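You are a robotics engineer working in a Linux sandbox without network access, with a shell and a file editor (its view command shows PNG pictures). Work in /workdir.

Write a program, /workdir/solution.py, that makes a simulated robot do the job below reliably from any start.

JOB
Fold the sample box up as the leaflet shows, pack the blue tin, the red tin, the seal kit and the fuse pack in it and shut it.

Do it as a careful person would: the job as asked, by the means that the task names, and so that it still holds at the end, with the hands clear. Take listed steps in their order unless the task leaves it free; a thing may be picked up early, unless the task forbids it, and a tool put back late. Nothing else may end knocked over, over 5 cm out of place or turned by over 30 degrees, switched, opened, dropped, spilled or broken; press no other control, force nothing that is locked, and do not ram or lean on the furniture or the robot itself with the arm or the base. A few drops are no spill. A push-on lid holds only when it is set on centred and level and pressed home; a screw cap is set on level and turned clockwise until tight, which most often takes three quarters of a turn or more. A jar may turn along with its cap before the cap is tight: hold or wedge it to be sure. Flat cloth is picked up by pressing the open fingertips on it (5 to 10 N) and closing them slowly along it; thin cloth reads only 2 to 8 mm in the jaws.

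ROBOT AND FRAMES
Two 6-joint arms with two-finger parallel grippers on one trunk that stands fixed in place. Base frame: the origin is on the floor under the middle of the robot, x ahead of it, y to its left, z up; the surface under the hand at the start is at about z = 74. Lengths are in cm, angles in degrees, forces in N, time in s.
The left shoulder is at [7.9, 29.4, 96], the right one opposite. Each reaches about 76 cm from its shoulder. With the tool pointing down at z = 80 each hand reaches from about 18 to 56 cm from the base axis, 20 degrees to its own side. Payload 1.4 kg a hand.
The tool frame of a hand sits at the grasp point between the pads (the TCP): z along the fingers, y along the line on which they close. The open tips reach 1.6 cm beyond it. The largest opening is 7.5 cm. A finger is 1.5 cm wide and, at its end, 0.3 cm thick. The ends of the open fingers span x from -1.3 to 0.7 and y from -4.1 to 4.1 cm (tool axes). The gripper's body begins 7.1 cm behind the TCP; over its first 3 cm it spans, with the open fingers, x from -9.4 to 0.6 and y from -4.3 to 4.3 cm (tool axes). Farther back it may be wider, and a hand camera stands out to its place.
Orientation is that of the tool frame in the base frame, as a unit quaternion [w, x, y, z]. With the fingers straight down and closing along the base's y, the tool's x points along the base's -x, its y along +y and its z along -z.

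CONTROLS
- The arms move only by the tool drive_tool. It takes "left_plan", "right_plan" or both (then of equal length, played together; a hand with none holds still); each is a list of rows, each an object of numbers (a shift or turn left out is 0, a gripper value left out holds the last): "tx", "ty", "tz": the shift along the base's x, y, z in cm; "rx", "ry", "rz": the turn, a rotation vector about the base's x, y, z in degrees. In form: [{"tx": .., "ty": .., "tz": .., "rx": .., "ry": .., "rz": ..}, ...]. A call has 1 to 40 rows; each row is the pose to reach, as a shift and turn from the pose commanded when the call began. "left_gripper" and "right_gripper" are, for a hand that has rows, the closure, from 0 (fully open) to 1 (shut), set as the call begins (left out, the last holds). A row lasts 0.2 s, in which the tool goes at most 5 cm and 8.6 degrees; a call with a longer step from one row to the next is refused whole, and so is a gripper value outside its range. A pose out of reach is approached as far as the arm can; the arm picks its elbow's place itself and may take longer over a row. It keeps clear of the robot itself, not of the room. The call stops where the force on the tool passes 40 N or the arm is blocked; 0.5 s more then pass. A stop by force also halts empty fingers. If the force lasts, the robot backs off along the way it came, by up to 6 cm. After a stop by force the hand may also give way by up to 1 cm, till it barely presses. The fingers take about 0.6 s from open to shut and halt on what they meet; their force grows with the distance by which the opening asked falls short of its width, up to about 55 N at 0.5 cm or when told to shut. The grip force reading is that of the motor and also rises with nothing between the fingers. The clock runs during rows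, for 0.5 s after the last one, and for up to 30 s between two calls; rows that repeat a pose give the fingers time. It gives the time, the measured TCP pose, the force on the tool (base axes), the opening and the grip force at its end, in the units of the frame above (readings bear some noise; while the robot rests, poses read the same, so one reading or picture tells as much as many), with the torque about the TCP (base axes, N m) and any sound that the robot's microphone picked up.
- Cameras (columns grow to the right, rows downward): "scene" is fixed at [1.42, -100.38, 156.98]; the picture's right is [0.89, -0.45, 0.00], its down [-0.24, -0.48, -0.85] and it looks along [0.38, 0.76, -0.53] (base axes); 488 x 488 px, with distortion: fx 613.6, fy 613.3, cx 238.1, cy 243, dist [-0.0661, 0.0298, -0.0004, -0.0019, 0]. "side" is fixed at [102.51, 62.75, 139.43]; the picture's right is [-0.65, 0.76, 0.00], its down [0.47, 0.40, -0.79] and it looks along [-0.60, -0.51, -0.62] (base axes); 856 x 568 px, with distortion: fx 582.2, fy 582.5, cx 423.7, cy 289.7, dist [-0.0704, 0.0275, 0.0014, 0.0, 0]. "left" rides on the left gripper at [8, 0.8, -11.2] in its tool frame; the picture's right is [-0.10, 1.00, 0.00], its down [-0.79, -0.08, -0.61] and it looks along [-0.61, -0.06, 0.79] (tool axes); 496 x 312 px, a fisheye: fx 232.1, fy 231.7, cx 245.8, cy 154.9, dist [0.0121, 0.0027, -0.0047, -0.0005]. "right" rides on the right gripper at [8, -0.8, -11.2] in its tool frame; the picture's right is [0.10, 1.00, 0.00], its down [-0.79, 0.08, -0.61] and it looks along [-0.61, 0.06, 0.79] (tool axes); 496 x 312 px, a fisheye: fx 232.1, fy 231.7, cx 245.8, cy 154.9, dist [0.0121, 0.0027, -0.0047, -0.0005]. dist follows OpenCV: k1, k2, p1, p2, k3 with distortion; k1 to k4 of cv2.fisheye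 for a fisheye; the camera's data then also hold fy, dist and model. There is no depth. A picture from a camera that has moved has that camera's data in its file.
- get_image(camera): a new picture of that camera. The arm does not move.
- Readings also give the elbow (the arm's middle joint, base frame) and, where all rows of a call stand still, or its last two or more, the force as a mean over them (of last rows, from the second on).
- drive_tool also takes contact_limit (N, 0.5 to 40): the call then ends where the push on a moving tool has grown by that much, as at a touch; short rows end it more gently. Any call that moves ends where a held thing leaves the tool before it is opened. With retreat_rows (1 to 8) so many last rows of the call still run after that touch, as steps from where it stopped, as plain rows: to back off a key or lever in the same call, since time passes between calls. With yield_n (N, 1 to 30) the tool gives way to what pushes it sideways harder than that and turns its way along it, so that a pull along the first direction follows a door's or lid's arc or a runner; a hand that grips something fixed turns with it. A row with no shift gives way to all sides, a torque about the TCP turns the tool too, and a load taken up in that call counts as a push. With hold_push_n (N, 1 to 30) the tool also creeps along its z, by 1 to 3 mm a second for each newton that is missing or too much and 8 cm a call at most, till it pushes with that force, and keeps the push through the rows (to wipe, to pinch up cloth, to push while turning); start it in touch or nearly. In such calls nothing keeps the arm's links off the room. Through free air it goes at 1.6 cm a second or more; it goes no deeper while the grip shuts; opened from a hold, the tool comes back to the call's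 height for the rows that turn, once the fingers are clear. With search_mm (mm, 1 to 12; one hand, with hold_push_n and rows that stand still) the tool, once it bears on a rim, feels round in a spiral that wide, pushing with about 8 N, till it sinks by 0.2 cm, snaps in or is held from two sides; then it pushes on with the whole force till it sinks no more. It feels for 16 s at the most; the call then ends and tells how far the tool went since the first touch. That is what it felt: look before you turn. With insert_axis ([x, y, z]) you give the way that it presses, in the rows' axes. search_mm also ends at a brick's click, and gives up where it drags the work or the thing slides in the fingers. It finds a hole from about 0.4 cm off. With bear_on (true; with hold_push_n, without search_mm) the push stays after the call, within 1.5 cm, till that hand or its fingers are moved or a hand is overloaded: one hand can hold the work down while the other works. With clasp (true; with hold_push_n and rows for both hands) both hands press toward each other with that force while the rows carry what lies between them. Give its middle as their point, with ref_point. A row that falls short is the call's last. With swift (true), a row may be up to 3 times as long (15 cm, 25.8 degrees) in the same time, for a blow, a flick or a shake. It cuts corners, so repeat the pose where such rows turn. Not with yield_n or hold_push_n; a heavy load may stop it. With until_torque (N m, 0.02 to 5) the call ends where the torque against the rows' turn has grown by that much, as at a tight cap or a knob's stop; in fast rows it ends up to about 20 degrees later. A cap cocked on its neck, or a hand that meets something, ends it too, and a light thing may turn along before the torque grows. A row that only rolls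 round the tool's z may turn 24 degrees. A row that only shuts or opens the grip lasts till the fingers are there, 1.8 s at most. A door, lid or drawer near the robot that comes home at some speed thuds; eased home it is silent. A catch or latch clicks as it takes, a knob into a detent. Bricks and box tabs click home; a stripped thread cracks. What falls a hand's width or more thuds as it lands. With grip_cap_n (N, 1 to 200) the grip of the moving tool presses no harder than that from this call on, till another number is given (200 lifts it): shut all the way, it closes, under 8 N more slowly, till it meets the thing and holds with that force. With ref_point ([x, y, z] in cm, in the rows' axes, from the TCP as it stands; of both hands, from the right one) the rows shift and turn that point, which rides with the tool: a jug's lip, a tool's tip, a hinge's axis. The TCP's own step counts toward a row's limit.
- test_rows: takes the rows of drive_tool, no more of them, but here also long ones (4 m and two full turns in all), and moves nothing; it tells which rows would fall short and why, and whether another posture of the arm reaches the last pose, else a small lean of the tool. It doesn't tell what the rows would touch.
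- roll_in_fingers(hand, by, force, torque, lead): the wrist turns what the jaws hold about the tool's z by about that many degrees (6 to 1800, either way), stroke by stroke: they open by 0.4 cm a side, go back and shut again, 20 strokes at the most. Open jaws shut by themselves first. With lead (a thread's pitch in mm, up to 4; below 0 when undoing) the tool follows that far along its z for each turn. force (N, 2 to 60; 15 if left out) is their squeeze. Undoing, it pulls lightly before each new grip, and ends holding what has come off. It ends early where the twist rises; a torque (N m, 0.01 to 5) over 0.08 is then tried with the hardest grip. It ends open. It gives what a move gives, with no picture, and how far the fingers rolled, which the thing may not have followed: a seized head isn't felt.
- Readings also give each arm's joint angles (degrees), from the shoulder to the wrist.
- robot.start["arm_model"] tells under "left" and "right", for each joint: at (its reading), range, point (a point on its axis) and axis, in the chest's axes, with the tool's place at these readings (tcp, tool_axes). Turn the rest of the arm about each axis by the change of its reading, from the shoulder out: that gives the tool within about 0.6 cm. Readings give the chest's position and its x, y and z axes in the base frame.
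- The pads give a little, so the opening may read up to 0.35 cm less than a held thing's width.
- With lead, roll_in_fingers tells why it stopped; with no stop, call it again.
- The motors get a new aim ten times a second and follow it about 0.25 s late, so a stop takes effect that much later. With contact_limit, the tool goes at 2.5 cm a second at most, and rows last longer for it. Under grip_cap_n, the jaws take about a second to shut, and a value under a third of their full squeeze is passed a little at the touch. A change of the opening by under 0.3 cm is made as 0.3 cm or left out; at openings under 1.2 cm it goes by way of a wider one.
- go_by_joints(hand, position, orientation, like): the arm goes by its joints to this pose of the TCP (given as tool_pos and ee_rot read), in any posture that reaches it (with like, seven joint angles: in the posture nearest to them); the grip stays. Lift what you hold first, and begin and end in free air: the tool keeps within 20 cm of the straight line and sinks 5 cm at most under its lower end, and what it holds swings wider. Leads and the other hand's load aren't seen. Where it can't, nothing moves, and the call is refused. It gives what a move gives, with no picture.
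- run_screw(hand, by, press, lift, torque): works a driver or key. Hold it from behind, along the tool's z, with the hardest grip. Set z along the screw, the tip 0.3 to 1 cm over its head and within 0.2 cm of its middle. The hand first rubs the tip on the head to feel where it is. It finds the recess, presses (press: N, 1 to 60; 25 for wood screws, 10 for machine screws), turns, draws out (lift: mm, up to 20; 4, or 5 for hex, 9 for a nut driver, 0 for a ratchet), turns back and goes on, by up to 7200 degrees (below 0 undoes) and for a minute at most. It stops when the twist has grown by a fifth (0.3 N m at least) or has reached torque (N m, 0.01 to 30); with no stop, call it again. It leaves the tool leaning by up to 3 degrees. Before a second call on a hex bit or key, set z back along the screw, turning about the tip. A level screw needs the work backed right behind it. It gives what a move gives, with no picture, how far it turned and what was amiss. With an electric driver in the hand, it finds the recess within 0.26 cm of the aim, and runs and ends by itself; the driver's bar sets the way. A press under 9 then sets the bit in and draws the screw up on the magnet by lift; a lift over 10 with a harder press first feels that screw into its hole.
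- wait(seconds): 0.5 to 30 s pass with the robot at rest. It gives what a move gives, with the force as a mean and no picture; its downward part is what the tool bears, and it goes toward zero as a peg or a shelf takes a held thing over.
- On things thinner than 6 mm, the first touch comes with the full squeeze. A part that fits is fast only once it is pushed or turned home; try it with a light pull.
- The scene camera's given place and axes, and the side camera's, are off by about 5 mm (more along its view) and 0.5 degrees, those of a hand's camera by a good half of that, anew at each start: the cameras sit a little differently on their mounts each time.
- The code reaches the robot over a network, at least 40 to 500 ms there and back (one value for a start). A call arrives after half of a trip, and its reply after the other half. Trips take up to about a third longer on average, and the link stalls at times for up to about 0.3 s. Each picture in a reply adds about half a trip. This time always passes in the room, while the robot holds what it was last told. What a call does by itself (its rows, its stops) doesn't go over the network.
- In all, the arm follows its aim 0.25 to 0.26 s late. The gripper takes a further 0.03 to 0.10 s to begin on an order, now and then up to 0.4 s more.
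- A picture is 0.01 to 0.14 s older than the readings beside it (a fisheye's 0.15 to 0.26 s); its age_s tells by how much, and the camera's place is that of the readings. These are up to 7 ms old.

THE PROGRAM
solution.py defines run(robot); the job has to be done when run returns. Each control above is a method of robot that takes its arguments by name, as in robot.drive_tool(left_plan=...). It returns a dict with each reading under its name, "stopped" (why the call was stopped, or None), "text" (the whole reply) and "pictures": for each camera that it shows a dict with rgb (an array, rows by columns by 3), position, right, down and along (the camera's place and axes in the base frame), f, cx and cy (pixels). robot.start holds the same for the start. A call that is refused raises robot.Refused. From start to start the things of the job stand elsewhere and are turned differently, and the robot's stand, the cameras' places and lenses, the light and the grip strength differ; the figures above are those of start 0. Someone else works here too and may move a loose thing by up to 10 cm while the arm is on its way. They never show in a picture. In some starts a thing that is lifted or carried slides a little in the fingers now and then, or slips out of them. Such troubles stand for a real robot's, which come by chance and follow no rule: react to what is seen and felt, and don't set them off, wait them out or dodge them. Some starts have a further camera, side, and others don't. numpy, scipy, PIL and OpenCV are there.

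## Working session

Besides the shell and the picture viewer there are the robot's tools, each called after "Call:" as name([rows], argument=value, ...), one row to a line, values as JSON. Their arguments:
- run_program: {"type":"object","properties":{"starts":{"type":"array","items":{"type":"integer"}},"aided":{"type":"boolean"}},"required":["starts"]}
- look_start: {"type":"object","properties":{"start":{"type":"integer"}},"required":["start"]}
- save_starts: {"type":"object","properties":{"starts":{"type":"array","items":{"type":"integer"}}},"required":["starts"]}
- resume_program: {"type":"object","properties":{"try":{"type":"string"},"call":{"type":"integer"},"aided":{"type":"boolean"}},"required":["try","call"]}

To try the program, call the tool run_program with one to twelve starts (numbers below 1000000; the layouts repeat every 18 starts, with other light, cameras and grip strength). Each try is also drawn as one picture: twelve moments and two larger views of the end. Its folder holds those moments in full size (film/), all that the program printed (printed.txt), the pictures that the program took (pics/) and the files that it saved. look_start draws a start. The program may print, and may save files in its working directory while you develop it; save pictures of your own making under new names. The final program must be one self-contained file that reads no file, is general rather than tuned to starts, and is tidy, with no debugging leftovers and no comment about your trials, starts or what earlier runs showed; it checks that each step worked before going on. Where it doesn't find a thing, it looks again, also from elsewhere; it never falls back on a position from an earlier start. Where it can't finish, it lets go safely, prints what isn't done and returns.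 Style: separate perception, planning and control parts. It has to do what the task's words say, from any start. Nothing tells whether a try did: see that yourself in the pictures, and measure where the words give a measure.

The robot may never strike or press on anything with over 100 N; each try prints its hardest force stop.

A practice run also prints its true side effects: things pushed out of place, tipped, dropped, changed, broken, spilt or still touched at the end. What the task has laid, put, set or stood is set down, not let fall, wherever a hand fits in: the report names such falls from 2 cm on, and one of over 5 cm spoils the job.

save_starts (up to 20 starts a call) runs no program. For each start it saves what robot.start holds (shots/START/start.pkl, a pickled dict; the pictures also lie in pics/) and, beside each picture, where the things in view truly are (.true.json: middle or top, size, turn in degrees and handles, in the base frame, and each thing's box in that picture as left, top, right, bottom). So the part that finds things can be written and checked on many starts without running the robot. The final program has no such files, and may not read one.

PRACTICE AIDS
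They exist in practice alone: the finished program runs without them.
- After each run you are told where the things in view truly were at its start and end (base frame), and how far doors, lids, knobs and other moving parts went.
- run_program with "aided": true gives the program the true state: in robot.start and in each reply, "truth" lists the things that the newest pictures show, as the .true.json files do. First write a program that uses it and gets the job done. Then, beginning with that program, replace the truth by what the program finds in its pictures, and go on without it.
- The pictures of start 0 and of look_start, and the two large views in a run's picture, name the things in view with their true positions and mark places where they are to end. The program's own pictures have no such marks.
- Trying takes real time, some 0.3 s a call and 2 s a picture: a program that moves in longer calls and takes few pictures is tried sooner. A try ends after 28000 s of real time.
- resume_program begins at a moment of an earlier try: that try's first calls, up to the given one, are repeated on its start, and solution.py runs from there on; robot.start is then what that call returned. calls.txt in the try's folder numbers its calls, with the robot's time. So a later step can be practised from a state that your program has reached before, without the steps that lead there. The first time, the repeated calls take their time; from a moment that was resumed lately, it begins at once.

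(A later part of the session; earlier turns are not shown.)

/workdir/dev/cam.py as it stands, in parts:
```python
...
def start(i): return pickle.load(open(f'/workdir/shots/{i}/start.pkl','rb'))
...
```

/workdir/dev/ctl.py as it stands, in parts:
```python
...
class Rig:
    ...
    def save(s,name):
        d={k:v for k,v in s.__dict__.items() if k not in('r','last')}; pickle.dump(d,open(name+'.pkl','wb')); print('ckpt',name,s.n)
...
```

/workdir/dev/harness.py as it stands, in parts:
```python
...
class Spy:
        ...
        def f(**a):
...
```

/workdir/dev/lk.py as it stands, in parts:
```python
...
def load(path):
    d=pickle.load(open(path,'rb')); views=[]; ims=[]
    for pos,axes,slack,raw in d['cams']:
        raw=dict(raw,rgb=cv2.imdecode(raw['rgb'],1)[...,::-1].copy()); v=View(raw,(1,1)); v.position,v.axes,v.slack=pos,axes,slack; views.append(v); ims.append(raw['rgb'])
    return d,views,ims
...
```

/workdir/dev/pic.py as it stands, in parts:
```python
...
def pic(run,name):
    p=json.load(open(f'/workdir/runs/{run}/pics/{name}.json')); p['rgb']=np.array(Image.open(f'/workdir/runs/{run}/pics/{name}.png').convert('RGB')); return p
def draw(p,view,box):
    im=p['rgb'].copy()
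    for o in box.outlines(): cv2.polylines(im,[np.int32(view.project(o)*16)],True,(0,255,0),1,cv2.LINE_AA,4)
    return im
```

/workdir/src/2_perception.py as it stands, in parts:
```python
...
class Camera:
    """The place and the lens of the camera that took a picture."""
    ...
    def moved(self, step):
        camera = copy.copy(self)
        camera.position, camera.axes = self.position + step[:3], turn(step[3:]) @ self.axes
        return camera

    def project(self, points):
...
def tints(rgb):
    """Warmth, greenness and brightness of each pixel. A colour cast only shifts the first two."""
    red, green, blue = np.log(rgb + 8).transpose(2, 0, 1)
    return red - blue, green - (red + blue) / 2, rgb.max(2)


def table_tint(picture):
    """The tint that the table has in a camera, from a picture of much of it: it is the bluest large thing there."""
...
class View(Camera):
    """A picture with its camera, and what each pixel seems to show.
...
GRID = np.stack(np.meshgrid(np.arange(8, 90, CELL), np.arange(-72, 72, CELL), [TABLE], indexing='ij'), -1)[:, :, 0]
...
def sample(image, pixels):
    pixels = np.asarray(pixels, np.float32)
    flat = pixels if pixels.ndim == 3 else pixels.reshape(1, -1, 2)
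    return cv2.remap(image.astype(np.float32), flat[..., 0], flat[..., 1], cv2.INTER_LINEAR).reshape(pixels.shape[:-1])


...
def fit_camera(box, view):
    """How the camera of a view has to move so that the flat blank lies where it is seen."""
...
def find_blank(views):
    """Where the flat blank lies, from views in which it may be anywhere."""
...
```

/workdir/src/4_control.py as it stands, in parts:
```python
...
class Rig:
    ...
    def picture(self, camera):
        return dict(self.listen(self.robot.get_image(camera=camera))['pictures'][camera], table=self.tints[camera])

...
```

View /workdir/runs/135_start37/film.png

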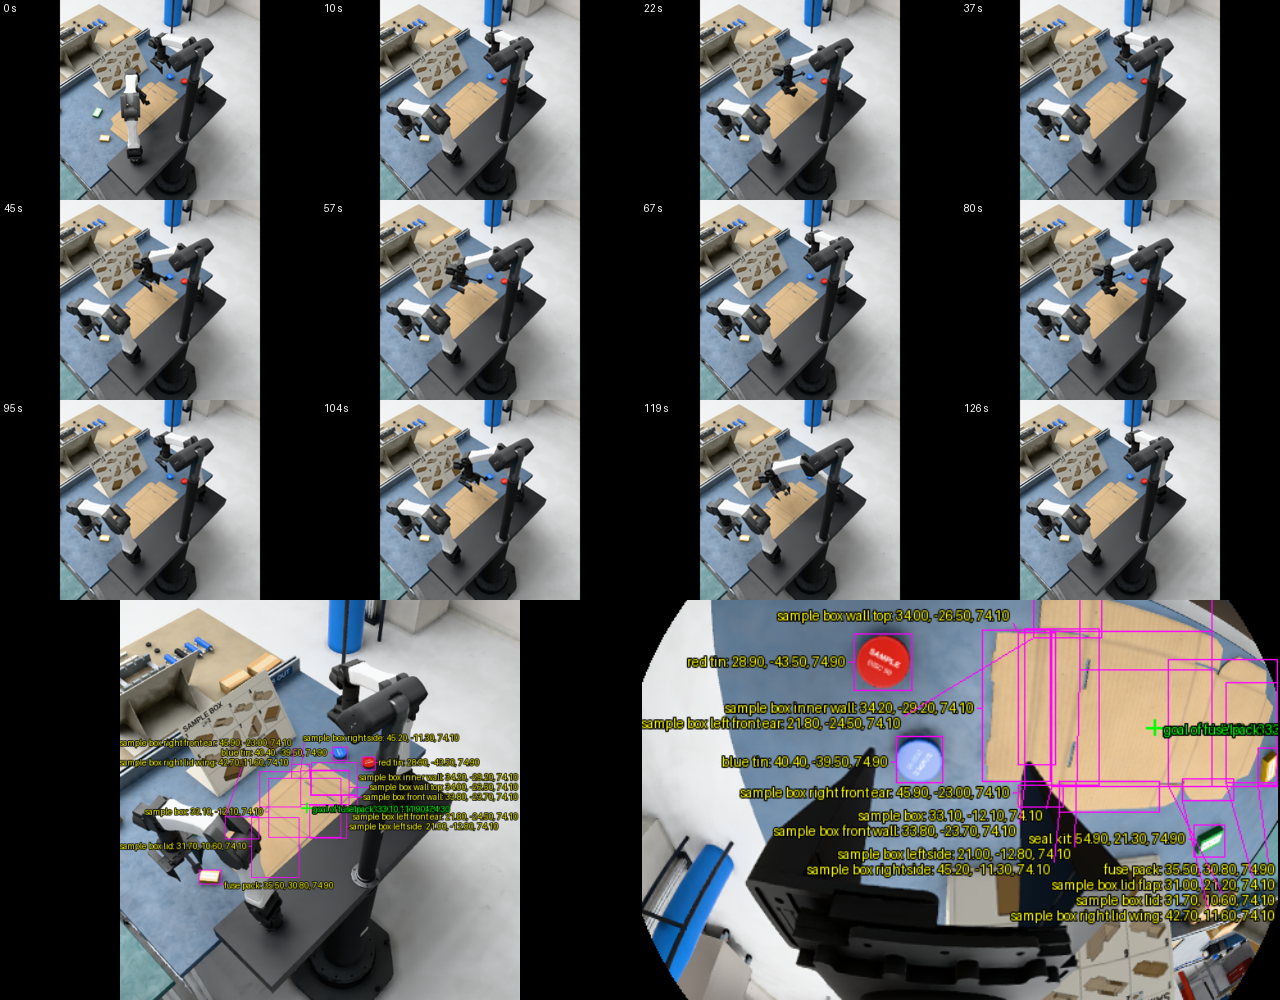

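```bash
cd /workdir; cat src/2_perception.py; cat dev/pic.py
```

```text
# =============================================================================
# Perception
# =============================================================================

class Camera:
    """The place and the lens of the camera that took a picture."""

    def __init__(self, picture):
        self.lens = {key: picture[key] for key in ('f', 'fy', 'cx', 'cy', 'dist', 'model')}
        self.position = np.array(picture['position'], float)
        self.axes = np.array([picture[key] for key in ('right', 'down', 'along')], float).T

    def moved(self, step):
        camera = copy.copy(self)
        camera.position, camera.axes = self.position + step[:3], turn(step[3:]) @ self.axes
        return camera

    def project(self, points):
        x, y, z = np.moveaxis((points - self.position) @ self.axes, -1, 0)
        k = self.lens['dist']
        if self.lens['model'] == 'fisheye':
            r = np.hypot(x, y) + 1e-9
            angle = np.arctan2(r, z)
            a2 = np.minimum(angle ** 2, 2.2)
            scale = angle * (1 + a2 * (k[0] + a2 * (k[1] + a2 * (k[2] + a2 * k[3])))) / r
            a, b = x * scale, y * scale
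        else:
            x, y = x / np.maximum(z, 1), y / np.maximum(z, 1)
            r2 = x * x + y * y
            scale = 1 + r2 * (k[0] + r2 * (k[1] + r2 * k[4]))
            a = x * scale + 2 * k[2] * x * y + k[3] * (r2 + 2 * x * x)
            b = y * scale + k[2] * (r2 + 2 * y * y) + 2 * k[3] * x * y
        return np.clip(np.stack([self.lens['f'] * a + self.lens['cx'], self.lens['fy'] * b + self.lens['cy']], -1), -9e3, 9e3)


def tints(rgb):
    """Warmth, greenness and brightness of each pixel. A colour cast only shifts the first two."""
    red, green, blue = np.log(rgb + 8).transpose(2, 0, 1)
    return red - blue, green - (red + blue) / 2, rgb.max(2)


def table_tint(picture):
    """The tint that the table has in a camera, from a picture of much of it: it is the bluest large thing there."""
    middle = GRID[(abs(GRID[..., 0] - 39) < 12) & (abs(GRID[..., 1]) < 55)]
    pixels = Camera(picture).project(middle)
    seen = np.stack([sample(image, pixels) for image in tints(picture['rgb'].astype(np.float32))], 1)
    seen = seen[seen[:, 2] > 90]
    return np.median(seen[seen[:, 0] <= np.percentile(seen[:, 0], 30)], 0) + (0.03, 0, 0)


class View(Camera):
    """A picture with its camera, and what each pixel seems to show.

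    slack tells how far the camera's place (cm) and direction (degrees) may be off.
    """

    def __init__(self, picture, slack):
        super().__init__(picture)
        self.slack = np.repeat(slack, 3)
        rgb = cv2.GaussianBlur(picture['rgb'].astype(np.float32), (0, 0), 0.7)
        (warmth, greenness, value), table = tints(rgb), picture['table']
        alike = (abs(warmth - table[0]) < 0.16) & (abs(greenness - table[1]) < 0.06) & (value > 80)
        if alike.sum() > 1500:
            table = [np.median(a[alike]) for a in (warmth, greenness, value)]
        self.warmth, self.greenness, self.value = warmth - table[0], greenness - table[1], value / table[2]
        shade = np.clip(self.warmth - 0.8, 0, 0.5)
        self.card = (self.value > 0.4 - 0.6 * shade) & (self.warmth > 0.5) & (abs(self.greenness - 0.05 - shade / 4) < 0.11)
        glaring = (self.value > 0.85) & (warmth > max(0.07, table[0] + 0.33)) & (greenness > max(0.025, table[1] + 0.015))
        self.card |= glaring & (self.greenness < 0.16)
        self.table = (self.value > 0.4) & (abs(self.warmth) < 0.2) & (abs(self.greenness) < 0.06)
        bare = self.table | (self.value > 0.15) & (self.warmth < 0.08)
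        self.lit = (self.value > 0.4) | self.card | bare
        self.label = (self.value > 1) & (abs(self.warmth - 0.35) < 0.2)
        self.contrast = (rgb[..., 0] - rgb[..., 2]) / table[2]
        self.card_votes = (1.3 * self.card - 0.7 * bare - 0.3 * self.lit).astype(np.float32)[::2, ::2].copy()

    def from_above(self, image, height):
        """An image of this view laid over the grid of the table, as if all it shows were at that height."""
        return sample(image, self.project(GRID + Z * height))

    def cover(self, outlines, scale=1):
        """The pixels that these outlines cover."""
        pixels = np.split(self.project(np.vstack(outlines)) / scale, np.cumsum([len(o) for o in outlines])[:-1])
        return paint(self.lit[::scale, ::scale].shape, pixels)

    def colour(self, name):
        """The pixels that have the colour of a thing."""
        warmth, greenness = self.warmth, self.greenness
        return (self.value > 0.3) & {
            'blue tin': (warmth + 2 * greenness < -0.27) & (warmth < -0.08),
            'red tin': (warmth > 0.5) & (greenness < -0.1),
            'seal kit': (greenness > 0.13) & (warmth < 0.55) & (warmth + greenness > 0.25),
            'fuse pack': (warmth > 0.55) & (greenness > 0.02)}[name]


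CELL = 0.5
GRID = np.stack(np.meshgrid(np.arange(8, 90, CELL), np.arange(-72, 72, CELL), [TABLE], indexing='ij'), -1)[:, :, 0]
WITHIN_REACH = np.clip((74 - norm(abs(GRID[..., :2]) - (7.9, 29.4))) / 12, 0, 1) * (abs(GRID[..., 1]) < 66)


def on_grid(points):
    """Column and row of places on the grid of the table."""
    return (np.asarray(points)[..., 1::-1] - GRID[0, 0, 1::-1]) / CELL


def sample(image, pixels):
    pixels = np.asarray(pixels, np.float32)
    flat = pixels if pixels.ndim == 3 else pixels.reshape(1, -1, 2)
    return cv2.remap(image.astype(np.float32), flat[..., 0], flat[..., 1], cv2.INTER_LINEAR).reshape(pixels.shape[:-1])


def paint(shape, polygons):
    mask = np.zeros(shape, np.uint8)
    for polygon in polygons:
        cv2.fillPoly(mask, [np.round(polygon * 16).astype(np.int32)], 1, shift=4)
    return mask


def cells_under(outlines):
    return paint(GRID.shape[:2], [on_grid(outline) for outline in outlines])


def distance_to(mask):
    """For each cell of the grid, how far the nearest cell of a mask is."""
    return cv2.distanceTransform(np.uint8(mask == 0), cv2.DIST_L2, 5) * CELL


def climb(state, score, steps, halvings=3):
    """Pattern search for the state with the best score."""
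    best = score(state)
    for level in range(halvings + 1):
        for _ in range(12):
            before = best
            for name, step in steps.items():
                for sign in (1, -1):
                    other = state.but({name: state[name] + sign * step / 2 ** level})
                    value = score(other)
                    if value > best:
                        state, best = other, value
                        break
            if best == before:
                break
    return state, best


# --- the box -----------------------------------------------------------------

Fit = namedtuple('Fit', 'box doubt moves information support')


def doubts(degrees, *creases):
    return dict.fromkeys(creases, degrees)


def overlap(box, views):
    """How well the box covers the card in the views."""
    outlines = box.outlines()
    return sum(cv2.sumElems(view.card_votes * view.cover(outlines, 2))[0] for view in views)


def search_box(box, views, spread):
    """Coarse search for the place and for the angles that are in doubt; spread gives the doubt of each."""
    def score(other):
        return overlap(other, views) - 3 * sum(((other[name] - box[name]) / spread[name]) ** 2 for name in spread)

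    steps = {name: min(doubt, 4 if name in 'xy' else 8) for name, doubt in spread.items()}
    found = climb(box, score, {name: step for name, step in steps.items() if name not in CREASES}, 2)[0]
    for name in 2 * [name for name in CREASES if spread.get(name, 0) > 8]:
        angles = box[name] + np.arange(-2.5 * spread[name], 2.5 * spread[name], 5)
        least = -60 if 'ear' in name.split() else -3
        found = max([found] + [found.but({name: a}) for a in angles if least < a < 130], key=score)
    return climb(found, score, steps, 2)[0]


def _edges():
    points, directions, panels = [], [], []
    for index, panel in enumerate(PANELS.values()):
        p, d = along_outline(panel.outline, 0.7)
        middle = (p + np.roll(p, -1, 0)) / 2
        points, directions, panels = points + [middle], directions + [d], panels + [index] * len(p)
    return np.vstack(points), np.vstack(directions), np.array(panels)


EDGE_POINTS, EDGE_DIRECTIONS, EDGE_PANELS = _edges()
Matches = namedtuple('Matches', 'points panels normals pixels expected')


def place_points(box, points, panels):
    frames = box.panel_frames()
    axes, origins = np.array([f[0] for f in frames])[panels], np.array([f[1] for f in frames])[panels]
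    return np.einsum('nij,nj->ni', axes, points) + origins


def match_outline(box, view, reach):
    """For points on the box's outline in a view, the nearby pixels where the card really ends."""
    def pixels_of(points):
        return view.project(place_points(box, points, EDGE_PANELS))

    middle = pixels_of(EDGE_POINTS)
    normals = unit(pixels_of(EDGE_POINTS + 0.1 * EDGE_DIRECTIONS) - middle)[:, ::-1] * [1, -1]
    covered = view.cover(box.outlines())
    ahead, behind = (sample(covered, middle + normals * side * 2.5) for side in (1, -1))
    normals *= np.where(ahead < behind, 1, -1)[:, None]
    face = np.sign(((pixels_of(EDGE_POINTS + Z * CARD / 2) - middle) * normals).sum(1))
    points = EDGE_POINTS + Z * CARD / 2 * face[:, None]
    pixels = pixels_of(points)
    free = (abs(ahead - behind) > 0.9) & (sample(covered, pixels + 5 * normals) < 0.1)
    keep = free & (sample(view.lit, pixels + 3 * normals) > 0.9) & (sample(view.lit, pixels - 3 * normals) > 0.9)
    points, panels, normals, pixels = points[keep], EDGE_PANELS[keep], normals[keep], pixels[keep]
    if not keep.any():
        return Matches(points, panels, normals, pixels, 0)
    offsets = np.arange(-reach - 3, reach + 3.1, 0.5)
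    line = pixels[:, None] + normals[:, None] * offsets[:, None]
    contrast, card, lit = (sample(image, line) for image in (view.contrast, view.card, view.lit))
    drop = contrast[:, 4:-8] - contrast[:, 8:-4]
    drop *= (card[:, :-12] > 0.5) & (card[:, 12:] < 0.5) & (lit[:, 12:] > 0.9) & (lit[:, 9:-3] > 0.9)
    best = np.clip((drop / (1 + 0.5 * (offsets[6:-6] / reach) ** 2)).argmax(1), 1, drop.shape[1] - 2)
    before, peak, after = (drop[np.arange(len(best)), best + i] for i in (-1, 0, 1))
    good = (peak > 0.08) & (peak >= np.maximum(before, after))
    shift = offsets[6:-6][best] + 0.25 * (before - after) / np.minimum(before - 2 * peak + after, -1e-6)
    return Matches(points[good], panels[good], normals[good], (pixels + normals * shift[:, None])[good], len(good))


def refine_box(box, views, spread, expected=None, reaches=(8, 5, 3, 3)):
    """Fit the box's outline to the views, letting each camera move within its slack."""
    names, count = list(spread), len(spread)
    stiffness = np.concatenate([list(spread.values())] + [view.slack for view in views]) ** -2.0
    prior = np.r_[[(expected or box)[name] for name in names], np.zeros(6 * len(views))]
    state = np.r_[[box[name] for name in names], np.zeros(6 * len(views))]

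    def unpack(state):
        return box.but(zip(names, state)), [v.moved(m) for v, m in zip(views, state[count:].reshape(-1, 6))]

    def misses(state):
        guess, cameras = unpack(state)
        return np.concatenate([((view.project(place_points(guess, m.points, m.panels)) - m.pixels) * m.normals).sum(1)
                               for view, m in zip(cameras, matches)])

    for reach in reaches:
        guess, cameras = unpack(state)
        matches = [match_outline(guess, view, reach) for view in cameras]
        miss = misses(state)
        slope = np.stack([(misses(state + 0.02 * e) - miss) / 0.02 for e in np.eye(len(state))], 1)
        for _ in range(4):
            weight = 0.5 / (1 + (miss * 4 / reach) ** 2)
            information = slope.T @ (slope * weight[:, None])
            step = np.linalg.solve(information + np.diag(stiffness), slope.T @ (weight * miss) + stiffness * (state - prior))
            state, miss = state - step, miss - slope @ step
    doubt = dict(zip(names, np.sqrt(np.diag(np.linalg.inv(information + np.diag(stiffness))))))
    support = (abs(miss) < 1.5).sum() / max(40, sum(m.expected for m in matches))
    return Fit(unpack(state)[0], doubt, state[count:].reshape(-1, 6), information, support)


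def fit_box(box, views, spread):
    """The best fit of the box, tried from several angles of each crease that is in great doubt."""
    fit = refine_box(search_box(box, views, spread), views, spread, box)
    for name in [name for name in CREASES if spread.get(name, 0) > 20]:
        starts = [fit.box.but({name: angle}) for angle in range(0, 121, 20) if 12 < abs(angle - fit.box[name]) < 2 * spread[name]]
        fits = [refine_box(start, views, spread, box) for start in starts]
        fit = max([fit] + fits, key=lambda other: other.support + 0.01 * (other is fit))
    return fit


def fit_camera(box, view):
    """How the camera of a view has to move so that the flat blank lies where it is seen."""
    seen, _ = climb(box, lambda other: overlap(other, [view]), {'x': 2, 'y': 2, 'yaw': 3}, 2)
    spin = vec(0, 0, box['yaw'] - seen['yaw'])
    shift = box.world(NONE) + turn(spin) @ (view.position - seen.world(NONE)) - view.position
    loose = view.moved(np.r_[shift, spin])
    loose.slack = np.repeat((2.0, 6.0), 3)
    fit = refine_box(box, [loose], {}, reaches=(20, 14, 9, 6, 4, 3, 3))
    total = turn_of(turn(fit.moves[0, 3:]) @ turn(spin))
    return fit._replace(moves=np.r_[shift + fit.moves[0, :3], total])


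FINGER_EDGES = [((0.5, 4.1, 1.12), (0, 1, 0.2)), ((0.5, 4.185, 0.72), (0, 1, 0.2)), ((0.5, 4.295, 0.12), (0, 1, 0.2)),
                ((0.5, 4.4, -0.48), (0, 1, 0.2)), ((0.5, 4.53, -1), (0, 1, 0.25)), ((0.05, 3.8, 1.43), (0, -1, 0.25)),
                ((-0.67, 3.8, 1.19), (0, -1, 0.2)), ((-1.17, 3.8, 0.69), (0, -1, 0.15))] + 3 * [((0.5, 3.94, 1.58), (0, 0, 1))]


def fit_mount(view, position, axes):
    """How far a hand's camera sits from its given place (tool axes), from the outline of the open fingers."""
    edges = np.array([np.array(edge) * [1, side, 1] for side in (1, -1) for edge in FINGER_EDGES]) @ axes.T
    points = edges[:, 0] + position
    brightness = np.clip(view.value, 0.28, 0.72)
    pixels = view.project(points)
    normals = unit(view.project(points + 0.05 * edges[:, 1]) - pixels)
    slopes = np.stack([(view.project(points - 0.01 * axis) - pixels) / 0.01 for axis in axes.T], -1)
    shifts = np.mgrid[-0.9:0.91:0.06, -0.9:0.91:0.06, -0.9:0.91:0.06].reshape(3, -1).T
    moved = pixels + np.einsum('pik,gk->gpi', slopes, shifts)
    shift = shifts[(sample(brightness, moved + 1.2 * normals) - sample(brightness, moved - 1.2 * normals)).sum(1).argmax()]
    offsets = np.arange(-3, 3.1, 0.25)
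    for _ in range(3):
        line = view.project(points - axes @ shift)[:, None] + normals[:, None] * offsets[:, None]
        rise = np.clip(np.diff(sample(brightness, line)), 0, None) ** 2
        misses = rise @ (offsets[1:] - 0.125) / (rise.sum(1) + 1e-9)
        shift = shift + np.linalg.lstsq(np.einsum('pi,pik->pk', normals, slopes), misses, rcond=None)[0]
    return shift


def find_blank(views):
    """Where the flat blank lies, from views in which it may be anywhere."""
    votes = sum(view.from_above(1.0 * view.card - view.table - 0.3 * (view.lit & ~view.card), CARD) for view in views)
    votes = np.clip(votes, -1, 1)
    best = None
    for yaw in range(0, 360, 4):
        shape = paint((161, 161), [o[:, 1::-1] / CELL + 80 for o in Box.flat(0, 0, yaw).outlines()])
        rim = cv2.dilate(shape, np.ones((7, 7))) - shape
        score = cv2.filter2D(votes, -1, shape.astype(np.float32) - rim, borderType=cv2.BORDER_CONSTANT)
        cell = np.unravel_index(score.argmax(), score.shape)
        if best is None or score[cell] > best[0]:
            best = score[cell], Box.flat(*GRID[cell][:2], yaw)
    spread = {'x': 3, 'y': 3, 'yaw': 6}
    middle = best[1].world(V * 7.8)
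    about = Box.flat(*(2 * middle - best[1].world(NONE))[:2], best[1]['yaw'] + 180)
    return max((refine_box(box, views, spread, reaches=(20, 14, 9, 6, 4, 3)) for box in (best[1], about)),
               key=lambda fit: fit.support)


# --- the things and the table ------------------------------------------------

def thing_votes(view, name, box):
    """For each pixel, how much it speaks for a thing on the table and how much against."""
    beside_box = cv2.dilate(view.cover(box.outlines()), np.ones((5, 5))) == 0
    own = view.colour(name) & (beside_box | (name != 'fuse pack'))
    return own, np.where(own, 1, 0.5 * view.label - view.table).astype(np.float32)


def packed_votes(view, name):
    """The same for a thing in the tray, where the fuse pack stands out by its label and its bright rim."""
    own = view.colour(name)
    if name == 'fuse pack':
        coloured = np.any([view.colour(other) for other in THINGS if other != name], 0)
        own = (own & (view.warmth > 0.95) & (view.greenness > 0.12) & (view.value > 1)) | view.label
        own &= cv2.blur(np.float32(coloured), (25, 25)) < 0.1
    return own, np.where(own, 1, 0.5 * view.label - 0.4 * view.card - view.table).astype(np.float32)


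def disc(inner, outer):
    r = np.hypot(*np.mgrid[-14:15, -14:15]) * CELL
    kernel = ((r >= inner) & (r < outer)).astype(np.float32)
    return kernel / kernel.sum()


def spot_thing(name, views, box, near=None):
    """The likeliest place of a thing on the table, or None: a patch of its colour with table around it."""
    scores = []
    for view in views:
        own, votes = thing_votes(view, name, box)
        colour, body = (cv2.filter2D(view.from_above(a, 1.3), -1, disc(0, 2.7)) for a in (own, votes))
        table, more = (cv2.filter2D(view.from_above(a, 0.5), -1, disc(5, 7)) for a in (view.table, own))
        alone = np.clip(table * 2, 0, 1) * np.clip(1.3 - 8 * more, 0, 1)
        scores.append(np.clip(colour * 4, 0, 1) * np.clip(body, 0, 1) * alone + 0.5 * np.minimum(body + 0.5, 0))
    score = np.sum(scores, 0) * WITHIN_REACH
    if near is not None:
        score *= norm(GRID[..., :2] - near.foot[:2]) < 14
    cell = np.unravel_index(score.argmax(), score.shape)
    return Thing(name=name, x=GRID[cell][0], y=GRID[cell][1], z=TABLE, yaw=0.0) if score[cell] > 0.25 else None


def fit_thing(thing, views, votes):
    """Fit a thing's outline to votes in the views."""
    def tally(other):
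        total = 0
        for view, image in zip(views, votes):
            hull = cv2.convexHull(view.project(other.corners()).astype(np.float32))[:, 0]
            corner, size = hull.min(0) - 1, np.minimum(np.ptp(hull, axis=0) + 2, 200)
            fine = np.moveaxis(np.mgrid[:size[1]:0.5, :size[0]:0.5][::-1], 0, -1)
            inside = paint(fine.shape[:2], [(hull - corner) * 2]) > 0
            total += sample(image, fine + corner)[inside].sum()
        return total

    steps = {'x': 0.8, 'y': 0.8} if thing.kind.round else {'x': 0.8, 'y': 0.8, 'yaw': 12}
    starts = [thing] if thing.kind.round else [thing.but(yaw=thing['yaw'] + a) for a in (0, 45, 90, 135)]
    return max((climb(start, tally, steps) for start in starts), key=lambda found: found[1])[0]


def find_thing(name, views, box, near=None):
    thing = spot_thing(name, views, box, near)
    if thing is None:
        return None
    return fit_thing(thing, views, [thing_votes(view, name, box)[1] for view in views])


def find_packed(name, view, box):
    """A thing that lies in the tray, or None."""
    own, votes = packed_votes(view, name)
    score = cv2.filter2D(view.from_above(own, CARD + THING_HEIGHT), -1, disc(0, 2.2))
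    score *= abs(box.local(GRID)[..., :2]).max(-1) < 8
    cell = np.unravel_index(score.argmax(), score.shape)
    if score[cell] < 0.3:
        return None
    return fit_thing(Thing(name=name, x=GRID[cell][0], y=GRID[cell][1], z=TABLE + CARD, yaw=0.0), [view], [votes])


def find_table(views, box, things):
    """The cells of the grid that are table top, with or without the box and the things on them."""
    bare = np.max([view.from_above(view.table, 0) for view in views], 0) > 0.5
    taken = cells_under(box.outlines())
    top = bare | (distance_to(taken) < 1.5)
    for thing in things:
        top |= norm(GRID[..., :2] - thing.foot[:2]) < thing.radius + 2
    top = cv2.morphologyEx(np.uint8(top), cv2.MORPH_CLOSE, np.ones((3, 3)))
    top = cv2.morphologyEx(top, cv2.MORPH_OPEN, np.ones((5, 5)))
    parts = cv2.connectedComponents(top)[1]
    top = parts == parts[tuple(np.int32(on_grid(box.world(NONE))[::-1]))]
    share = (bare & top).sum(1) / np.maximum(1, (distance_to(taken) > 1.5)[:, abs(GRID[0, :, 1]) < 45].sum(1))
    edge = GRID[np.argmax(share > 0.3), 0, 0]
    return top & (GRID[..., 0] >= edge), edge


def find_furniture(top):
    """Points that stand for whatever takes up the far part of the table."""
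    depth = distance_to(top)
    taken = ((GRID[..., 0] > 54) & (depth > 0.9))[::3, ::3]
    cells, depth = GRID[::3, ::3][taken], depth[::3, ::3][taken]
    return np.vstack([cells[(depth > height / 12) & (depth < height / 12 + 5)] + Z * height for height in range(0, 32, 2)])


import sys; sys.path.insert(0,'/workdir/dev')
from harness import *
import json
from PIL import Image
def pic(run,name):
    p=json.load(open(f'/workdir/runs/{run}/pics/{name}.json')); p['rgb']=np.array(Image.open(f'/workdir/runs/{run}/pics/{name}.png').convert('RGB')); return p
def draw(p,view,box):
    im=p['rgb'].copy()
    for o in box.outlines(): cv2.polylines(im,[np.int32(view.project(o)*16)],True,(0,255,0),1,cv2.LINE_AA,4)
    return im
```

```bash
cd /workdir; mkdir -p /tmp/w; cat > /tmp/t.py <<'E'
import sys; sys.path.insert(0,'/workdir/dev')
from pic import *
R='135_start37'
tints_={c:table_tint(pic(R,'000_'+c)) for c in('left','right','scene','side')}
print(tints_)
def V_(n,sl): p=pic(R,n); p['table']=tints_[n[4:]]; return p,View(p,sl)
views=[V_('007_scene',(.6,.5))[1],V_('008_side',(.6,.5))[1],V_('009_right',(1,3))[1],V_('010_left',(1,3))[1]]
fit=find_blank(views); print(fit.support,fit.box['x'],fit.box['y'],fit.box['yaw'])
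ims=[]
for n in ['015','018','022','026','029']:
    p,v=V_(n+'_right',(1,3)); f=fit_camera(fit.box,v); print(n,f.support,f.moves)
    ims.append(np.hstack([draw(p,v.moved(f.moves),fit.box),np.uint8(np.dstack([v.card*255,v.lit*100,v.table*255]))]))
Image.fromarray(np.vstack(ims)).save('/tmp/w/a.png')
E
python3 /tmp/t.py
```

```text
{'left': array([ -0.3,   0. , 137.9]), 'right': array([  0.4,   0. , 109.3]), 'scene': array([ -0.3,   0. , 188.2]), 'side': array([ -0.4,   0. , 156.7])}
0.591861898890259 33.0314890103643 -12.086528683144756 3.598892360230952
015 0.0 [ 37.5 -35.9   0.    0.    0.   -0.8]
018 0.0 [ 33.1   6.7   0.    0.    0.  -42. ]
022 0.0 [ 20.8 -20.8   0.    0.    0.   -3. ]
026 0.0 [ 21.2  10.3   0.    0.    0.  -24. ]
029 0.0 [ 24. -22.   0.   0.   0.   0.]
```

View /tmp/w/a.png

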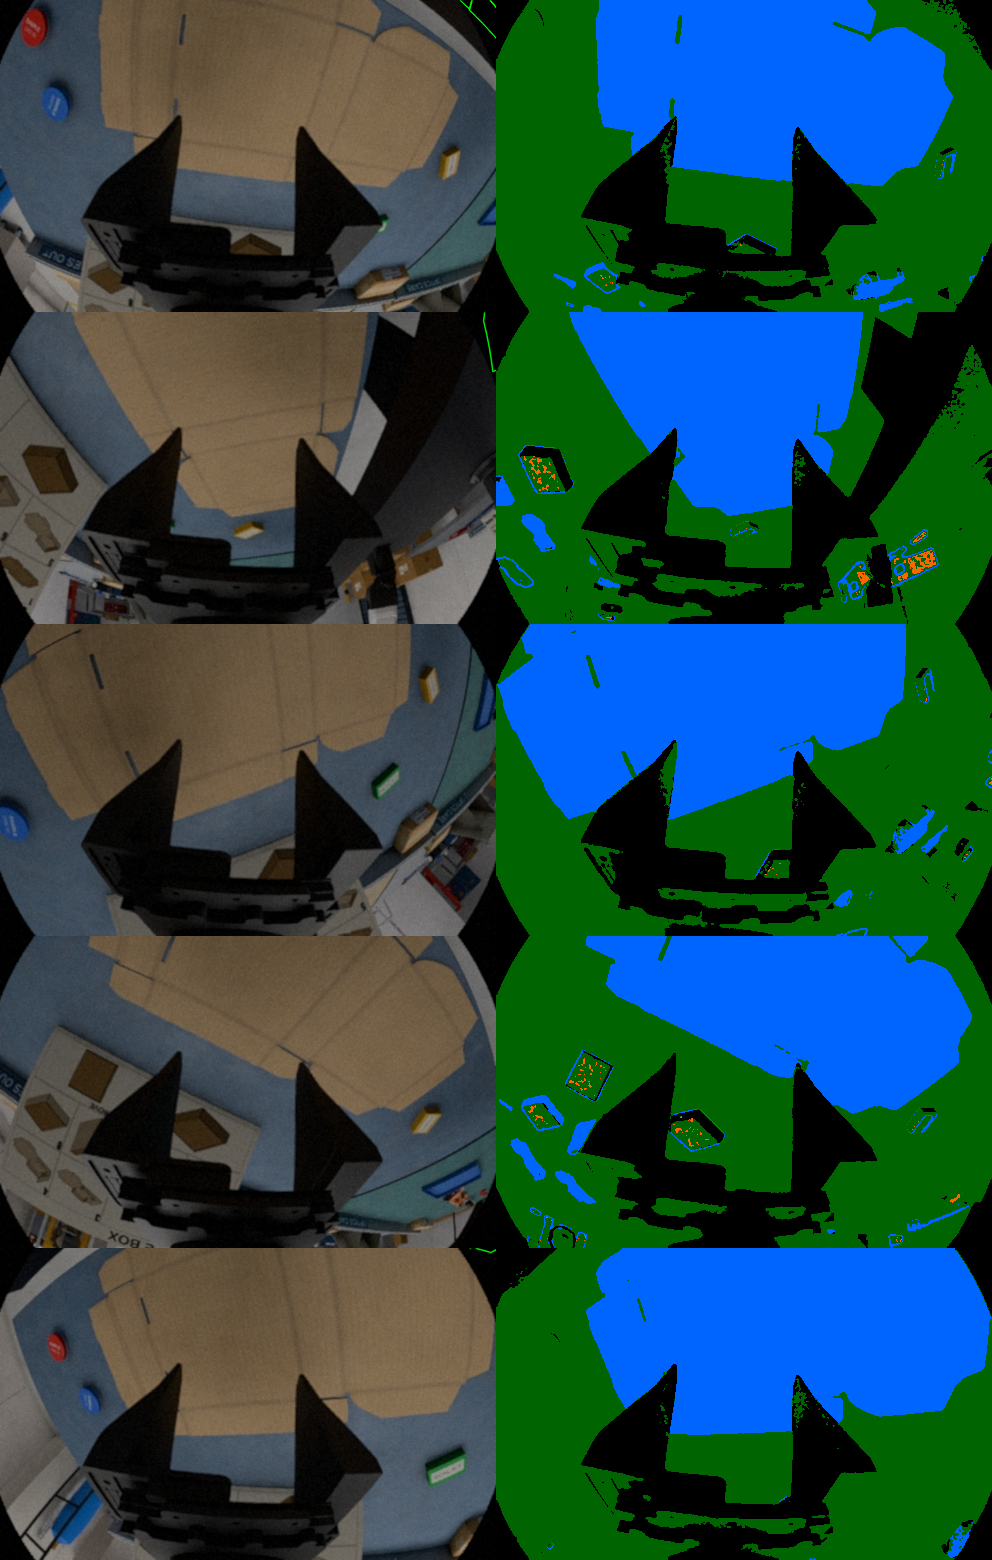

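```bash
cd /workdir; cat dev/t1.py; ls shots | wc -l; cat > /tmp/t.py <<'E'
import sys; sys.path.insert(0,'/workdir/dev')
from pic import *
def tt(picture):
    middle = GRID[(abs(GRID[..., 0] - 39) < 12) & (abs(GRID[..., 1]) < 55)]
    pixels = Camera(picture).project(middle)
    seen = np.stack([sample(image, pixels) for image in tints(picture['rgb'].astype(np.float32))], 1)
    top=np.percentile(seen[:,2],85)
    seen = seen[seen[:, 2] > 0.5*top]
    return np.median(seen[seen[:, 0] <= np.percentile(seen[:, 0], 30)], 0) + (0.03, 0, 0),top
rows={}
for s in sorted(map(int,os.listdir('shots'))):
    st_=pickle.load(open(f'shots/{s}/start.pkl','rb'))
    for c,p in st_['pictures'].items():
        a=table_tint(p); b,top=tt(p); rows.setdefault(c,[]).append((s,*a,*b,top))
np.set_printoptions(precision=2)
for c,r in rows.items():
    r=np.array(r); print(c,len(r),'value',np.percentile(r[:,6],[0,5,25,50,75,100]),'warm',np.percentile(r[:,4],[0,5,50,95,100]),'ratio',np.percentile(r[:,6]/r[:,7],[0,5,50,100]))
    for x in r[abs(r[:,1]-r[:,4])>.03]: print('  ',x)
print(tt(pic('135_start37','000_right')))
E
python3 /tmp/t.py
```

```text
import sys; sys.path.insert(0,'/workdir/dev')
from pic import *
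from multiprocessing import Pool
def one(d):
    s=pickle.load(open(f'/workdir/shots/{d}/start.pkl','rb')); t={}
    for f in glob.glob(f'/workdir/shots/{d}/pics/*.true.json'):
        j=json.load(open(f))
        for x in (j if isinstance(j,list) else j['things']): t[x['name']]=x
    ps={k:dict(p,table=table_tint(p)) for k,p in s['pictures'].items()}
    vs={k:View(p,(1.,3.) if k in('left','right') else (.6,.5)) for k,p in ps.items()}
    views=list(vs.values()); f=find_blank(views); b=f.box; tb=t['sample box']
    views=[v.moved(m) for v,m in zip(views,f.moves)]; out=[]; bad=0
    for n in THINGS:
        x=find_thing(n,views,b); e=9 if x is None else norm(x.foot[:2]-t[n]['centre'][:2]) if n in t else -1
        out.append('%.1f'%e); bad|=e>1.2
    e=vec(b['x']-tb['centre'][0],b['y']-tb['centre'][1],wrap(b['yaw']-tb['yaw'])); sup=[round(fit_camera(b,v).support,2) for v in vs.values()]
    tt=np.array([p['table'] for p in ps.values()])
    if bad or abs(e).max()>1.5 or f.support<.5 or min(sup)<.45 or abs(tt[:,0]+.3).max()>.2: return f"{d} {e} {f.support:.2f} {dict(zip(vs,map(float,sup)))} {out} {tt[:,0].round(2).tolist()}"
cv2.setNumThreads(1)
with Pool(os.cpu_count()) as P:
    for r in P.imap(one,sorted(os.listdir('/workdir/shots'),key=int)):
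        if r: print(r)
78
scene 78 value [127.97 141.87 158.39 167.04 179.76 200.34] warm [-0.45 -0.39 -0.29 -0.21 -0.19] ratio [0.59 0.64 0.72 0.88]
right 78 value [122.14 141.49 151.71 167.08 179.05 232.77] warm [-0.47 -0.39 -0.29 -0.19 -0.12] ratio [0.57 0.65 0.74 0.93]
left 78 value [115.14 134.78 161.11 175.43 188.88 235.58] warm [-0.68 -0.44 -0.3  -0.19 -0.15] ratio [0.62 0.66 0.75 0.97]
side 78 value [127.16 138.83 153.93 163.39 173.36 239.48] warm [-0.5  -0.41 -0.29 -0.13  0.22] ratio [0.57 0.63 0.72 0.96]
(array([-0.31,  0.02, 81.19]), np.float32(110.0))
```

Call:
save_starts(starts=[200,201,202,203,204,205,206,207,208,209,210,211,212,213,214,215,216,217,218,219])

```text
shots/200: start.pkl, pics/000_scene.true.json, pics/000_right.true.json, pics/000_left.true.json, pics/000_side.true.json
shots/201: start.pkl, pics/000_scene.true.json, pics/000_right.true.json, pics/000_left.true.json, pics/000_side.true.json
shots/202: start.pkl, pics/000_scene.true.json, pics/000_right.true.json, pics/000_left.true.json, pics/000_side.true.json
shots/203: start.pkl, pics/000_scene.true.json, pics/000_right.true.json, pics/000_left.true.json, pics/000_side.true.json
shots/204: start.pkl, pics/000_scene.true.json, pics/000_right.true.json, pics/000_left.true.json, pics/000_side.true.json
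shots/205: start.pkl, pics/000_scene.true.json, pics/000_right.true.json, pics/000_left.true.json, pics/000_side.true.json
shots/206: start.pkl, pics/000_scene.true.json, pics/000_right.true.json, pics/000_left.true.json, pics/000_side.true.json
shots/207: start.pkl, pics/000_scene.true.json, pics/000_right.true.json, pics/000_left.true.json, pics/000_side.true.json
shots/208: start.pkl, pics/000_scene.true.json, pics/000_right.true.json, pics/000_left.true.json, pics/000_side.true.json
shots/209: start.pkl, pics/000_scene.true.json, pics/000_right.true.json, pics/000_left.true.json, pics/000_side.true.json
shots/210: start.pkl, pics/000_scene.true.json, pics/000_right.true.json, pics/000_left.true.json, pics/000_side.true.json
shots/211: start.pkl, pics/000_scene.true.json, pics/000_right.true.json, pics/000_left.true.json, pics/000_side.true.json
shots/212: start.pkl, pics/000_scene.true.json, pics/000_right.true.json, pics/000_left.true.json, pics/000_side.true.json
shots/213: start.pkl, pics/000_scene.true.json, pics/000_right.true.json, pics/000_left.true.json, pics/000_side.true.json
shots/214: start.pkl, pics/000_scene.true.json, pics/000_right.true.json, pics/000_left.true.json, pics/000_side.true.json
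shots/215: start.pkl, pics/000_scene.true.json, pics/000_right.true.json, pics/000_left.true.json, pics/000_side.true.json
shots/216: start.pkl, pics/000_scene.true.json, pics/000_right.true.json, pics/000_left.true.json, pics/000_side.true.json
shots/217: start.pkl, pics/000_scene.true.json, pics/000_right.true.json, pics/000_left.true.json, pics/000_side.true.json
shots/218: start.pkl, pics/000_scene.true.json, pics/000_right.true.json, pics/000_left.true.json, pics/000_side.true.json
shots/219: start.pkl, pics/000_scene.true.json, pics/000_right.true.json, pics/000_left.true.json, pics/000_side.true.json
```

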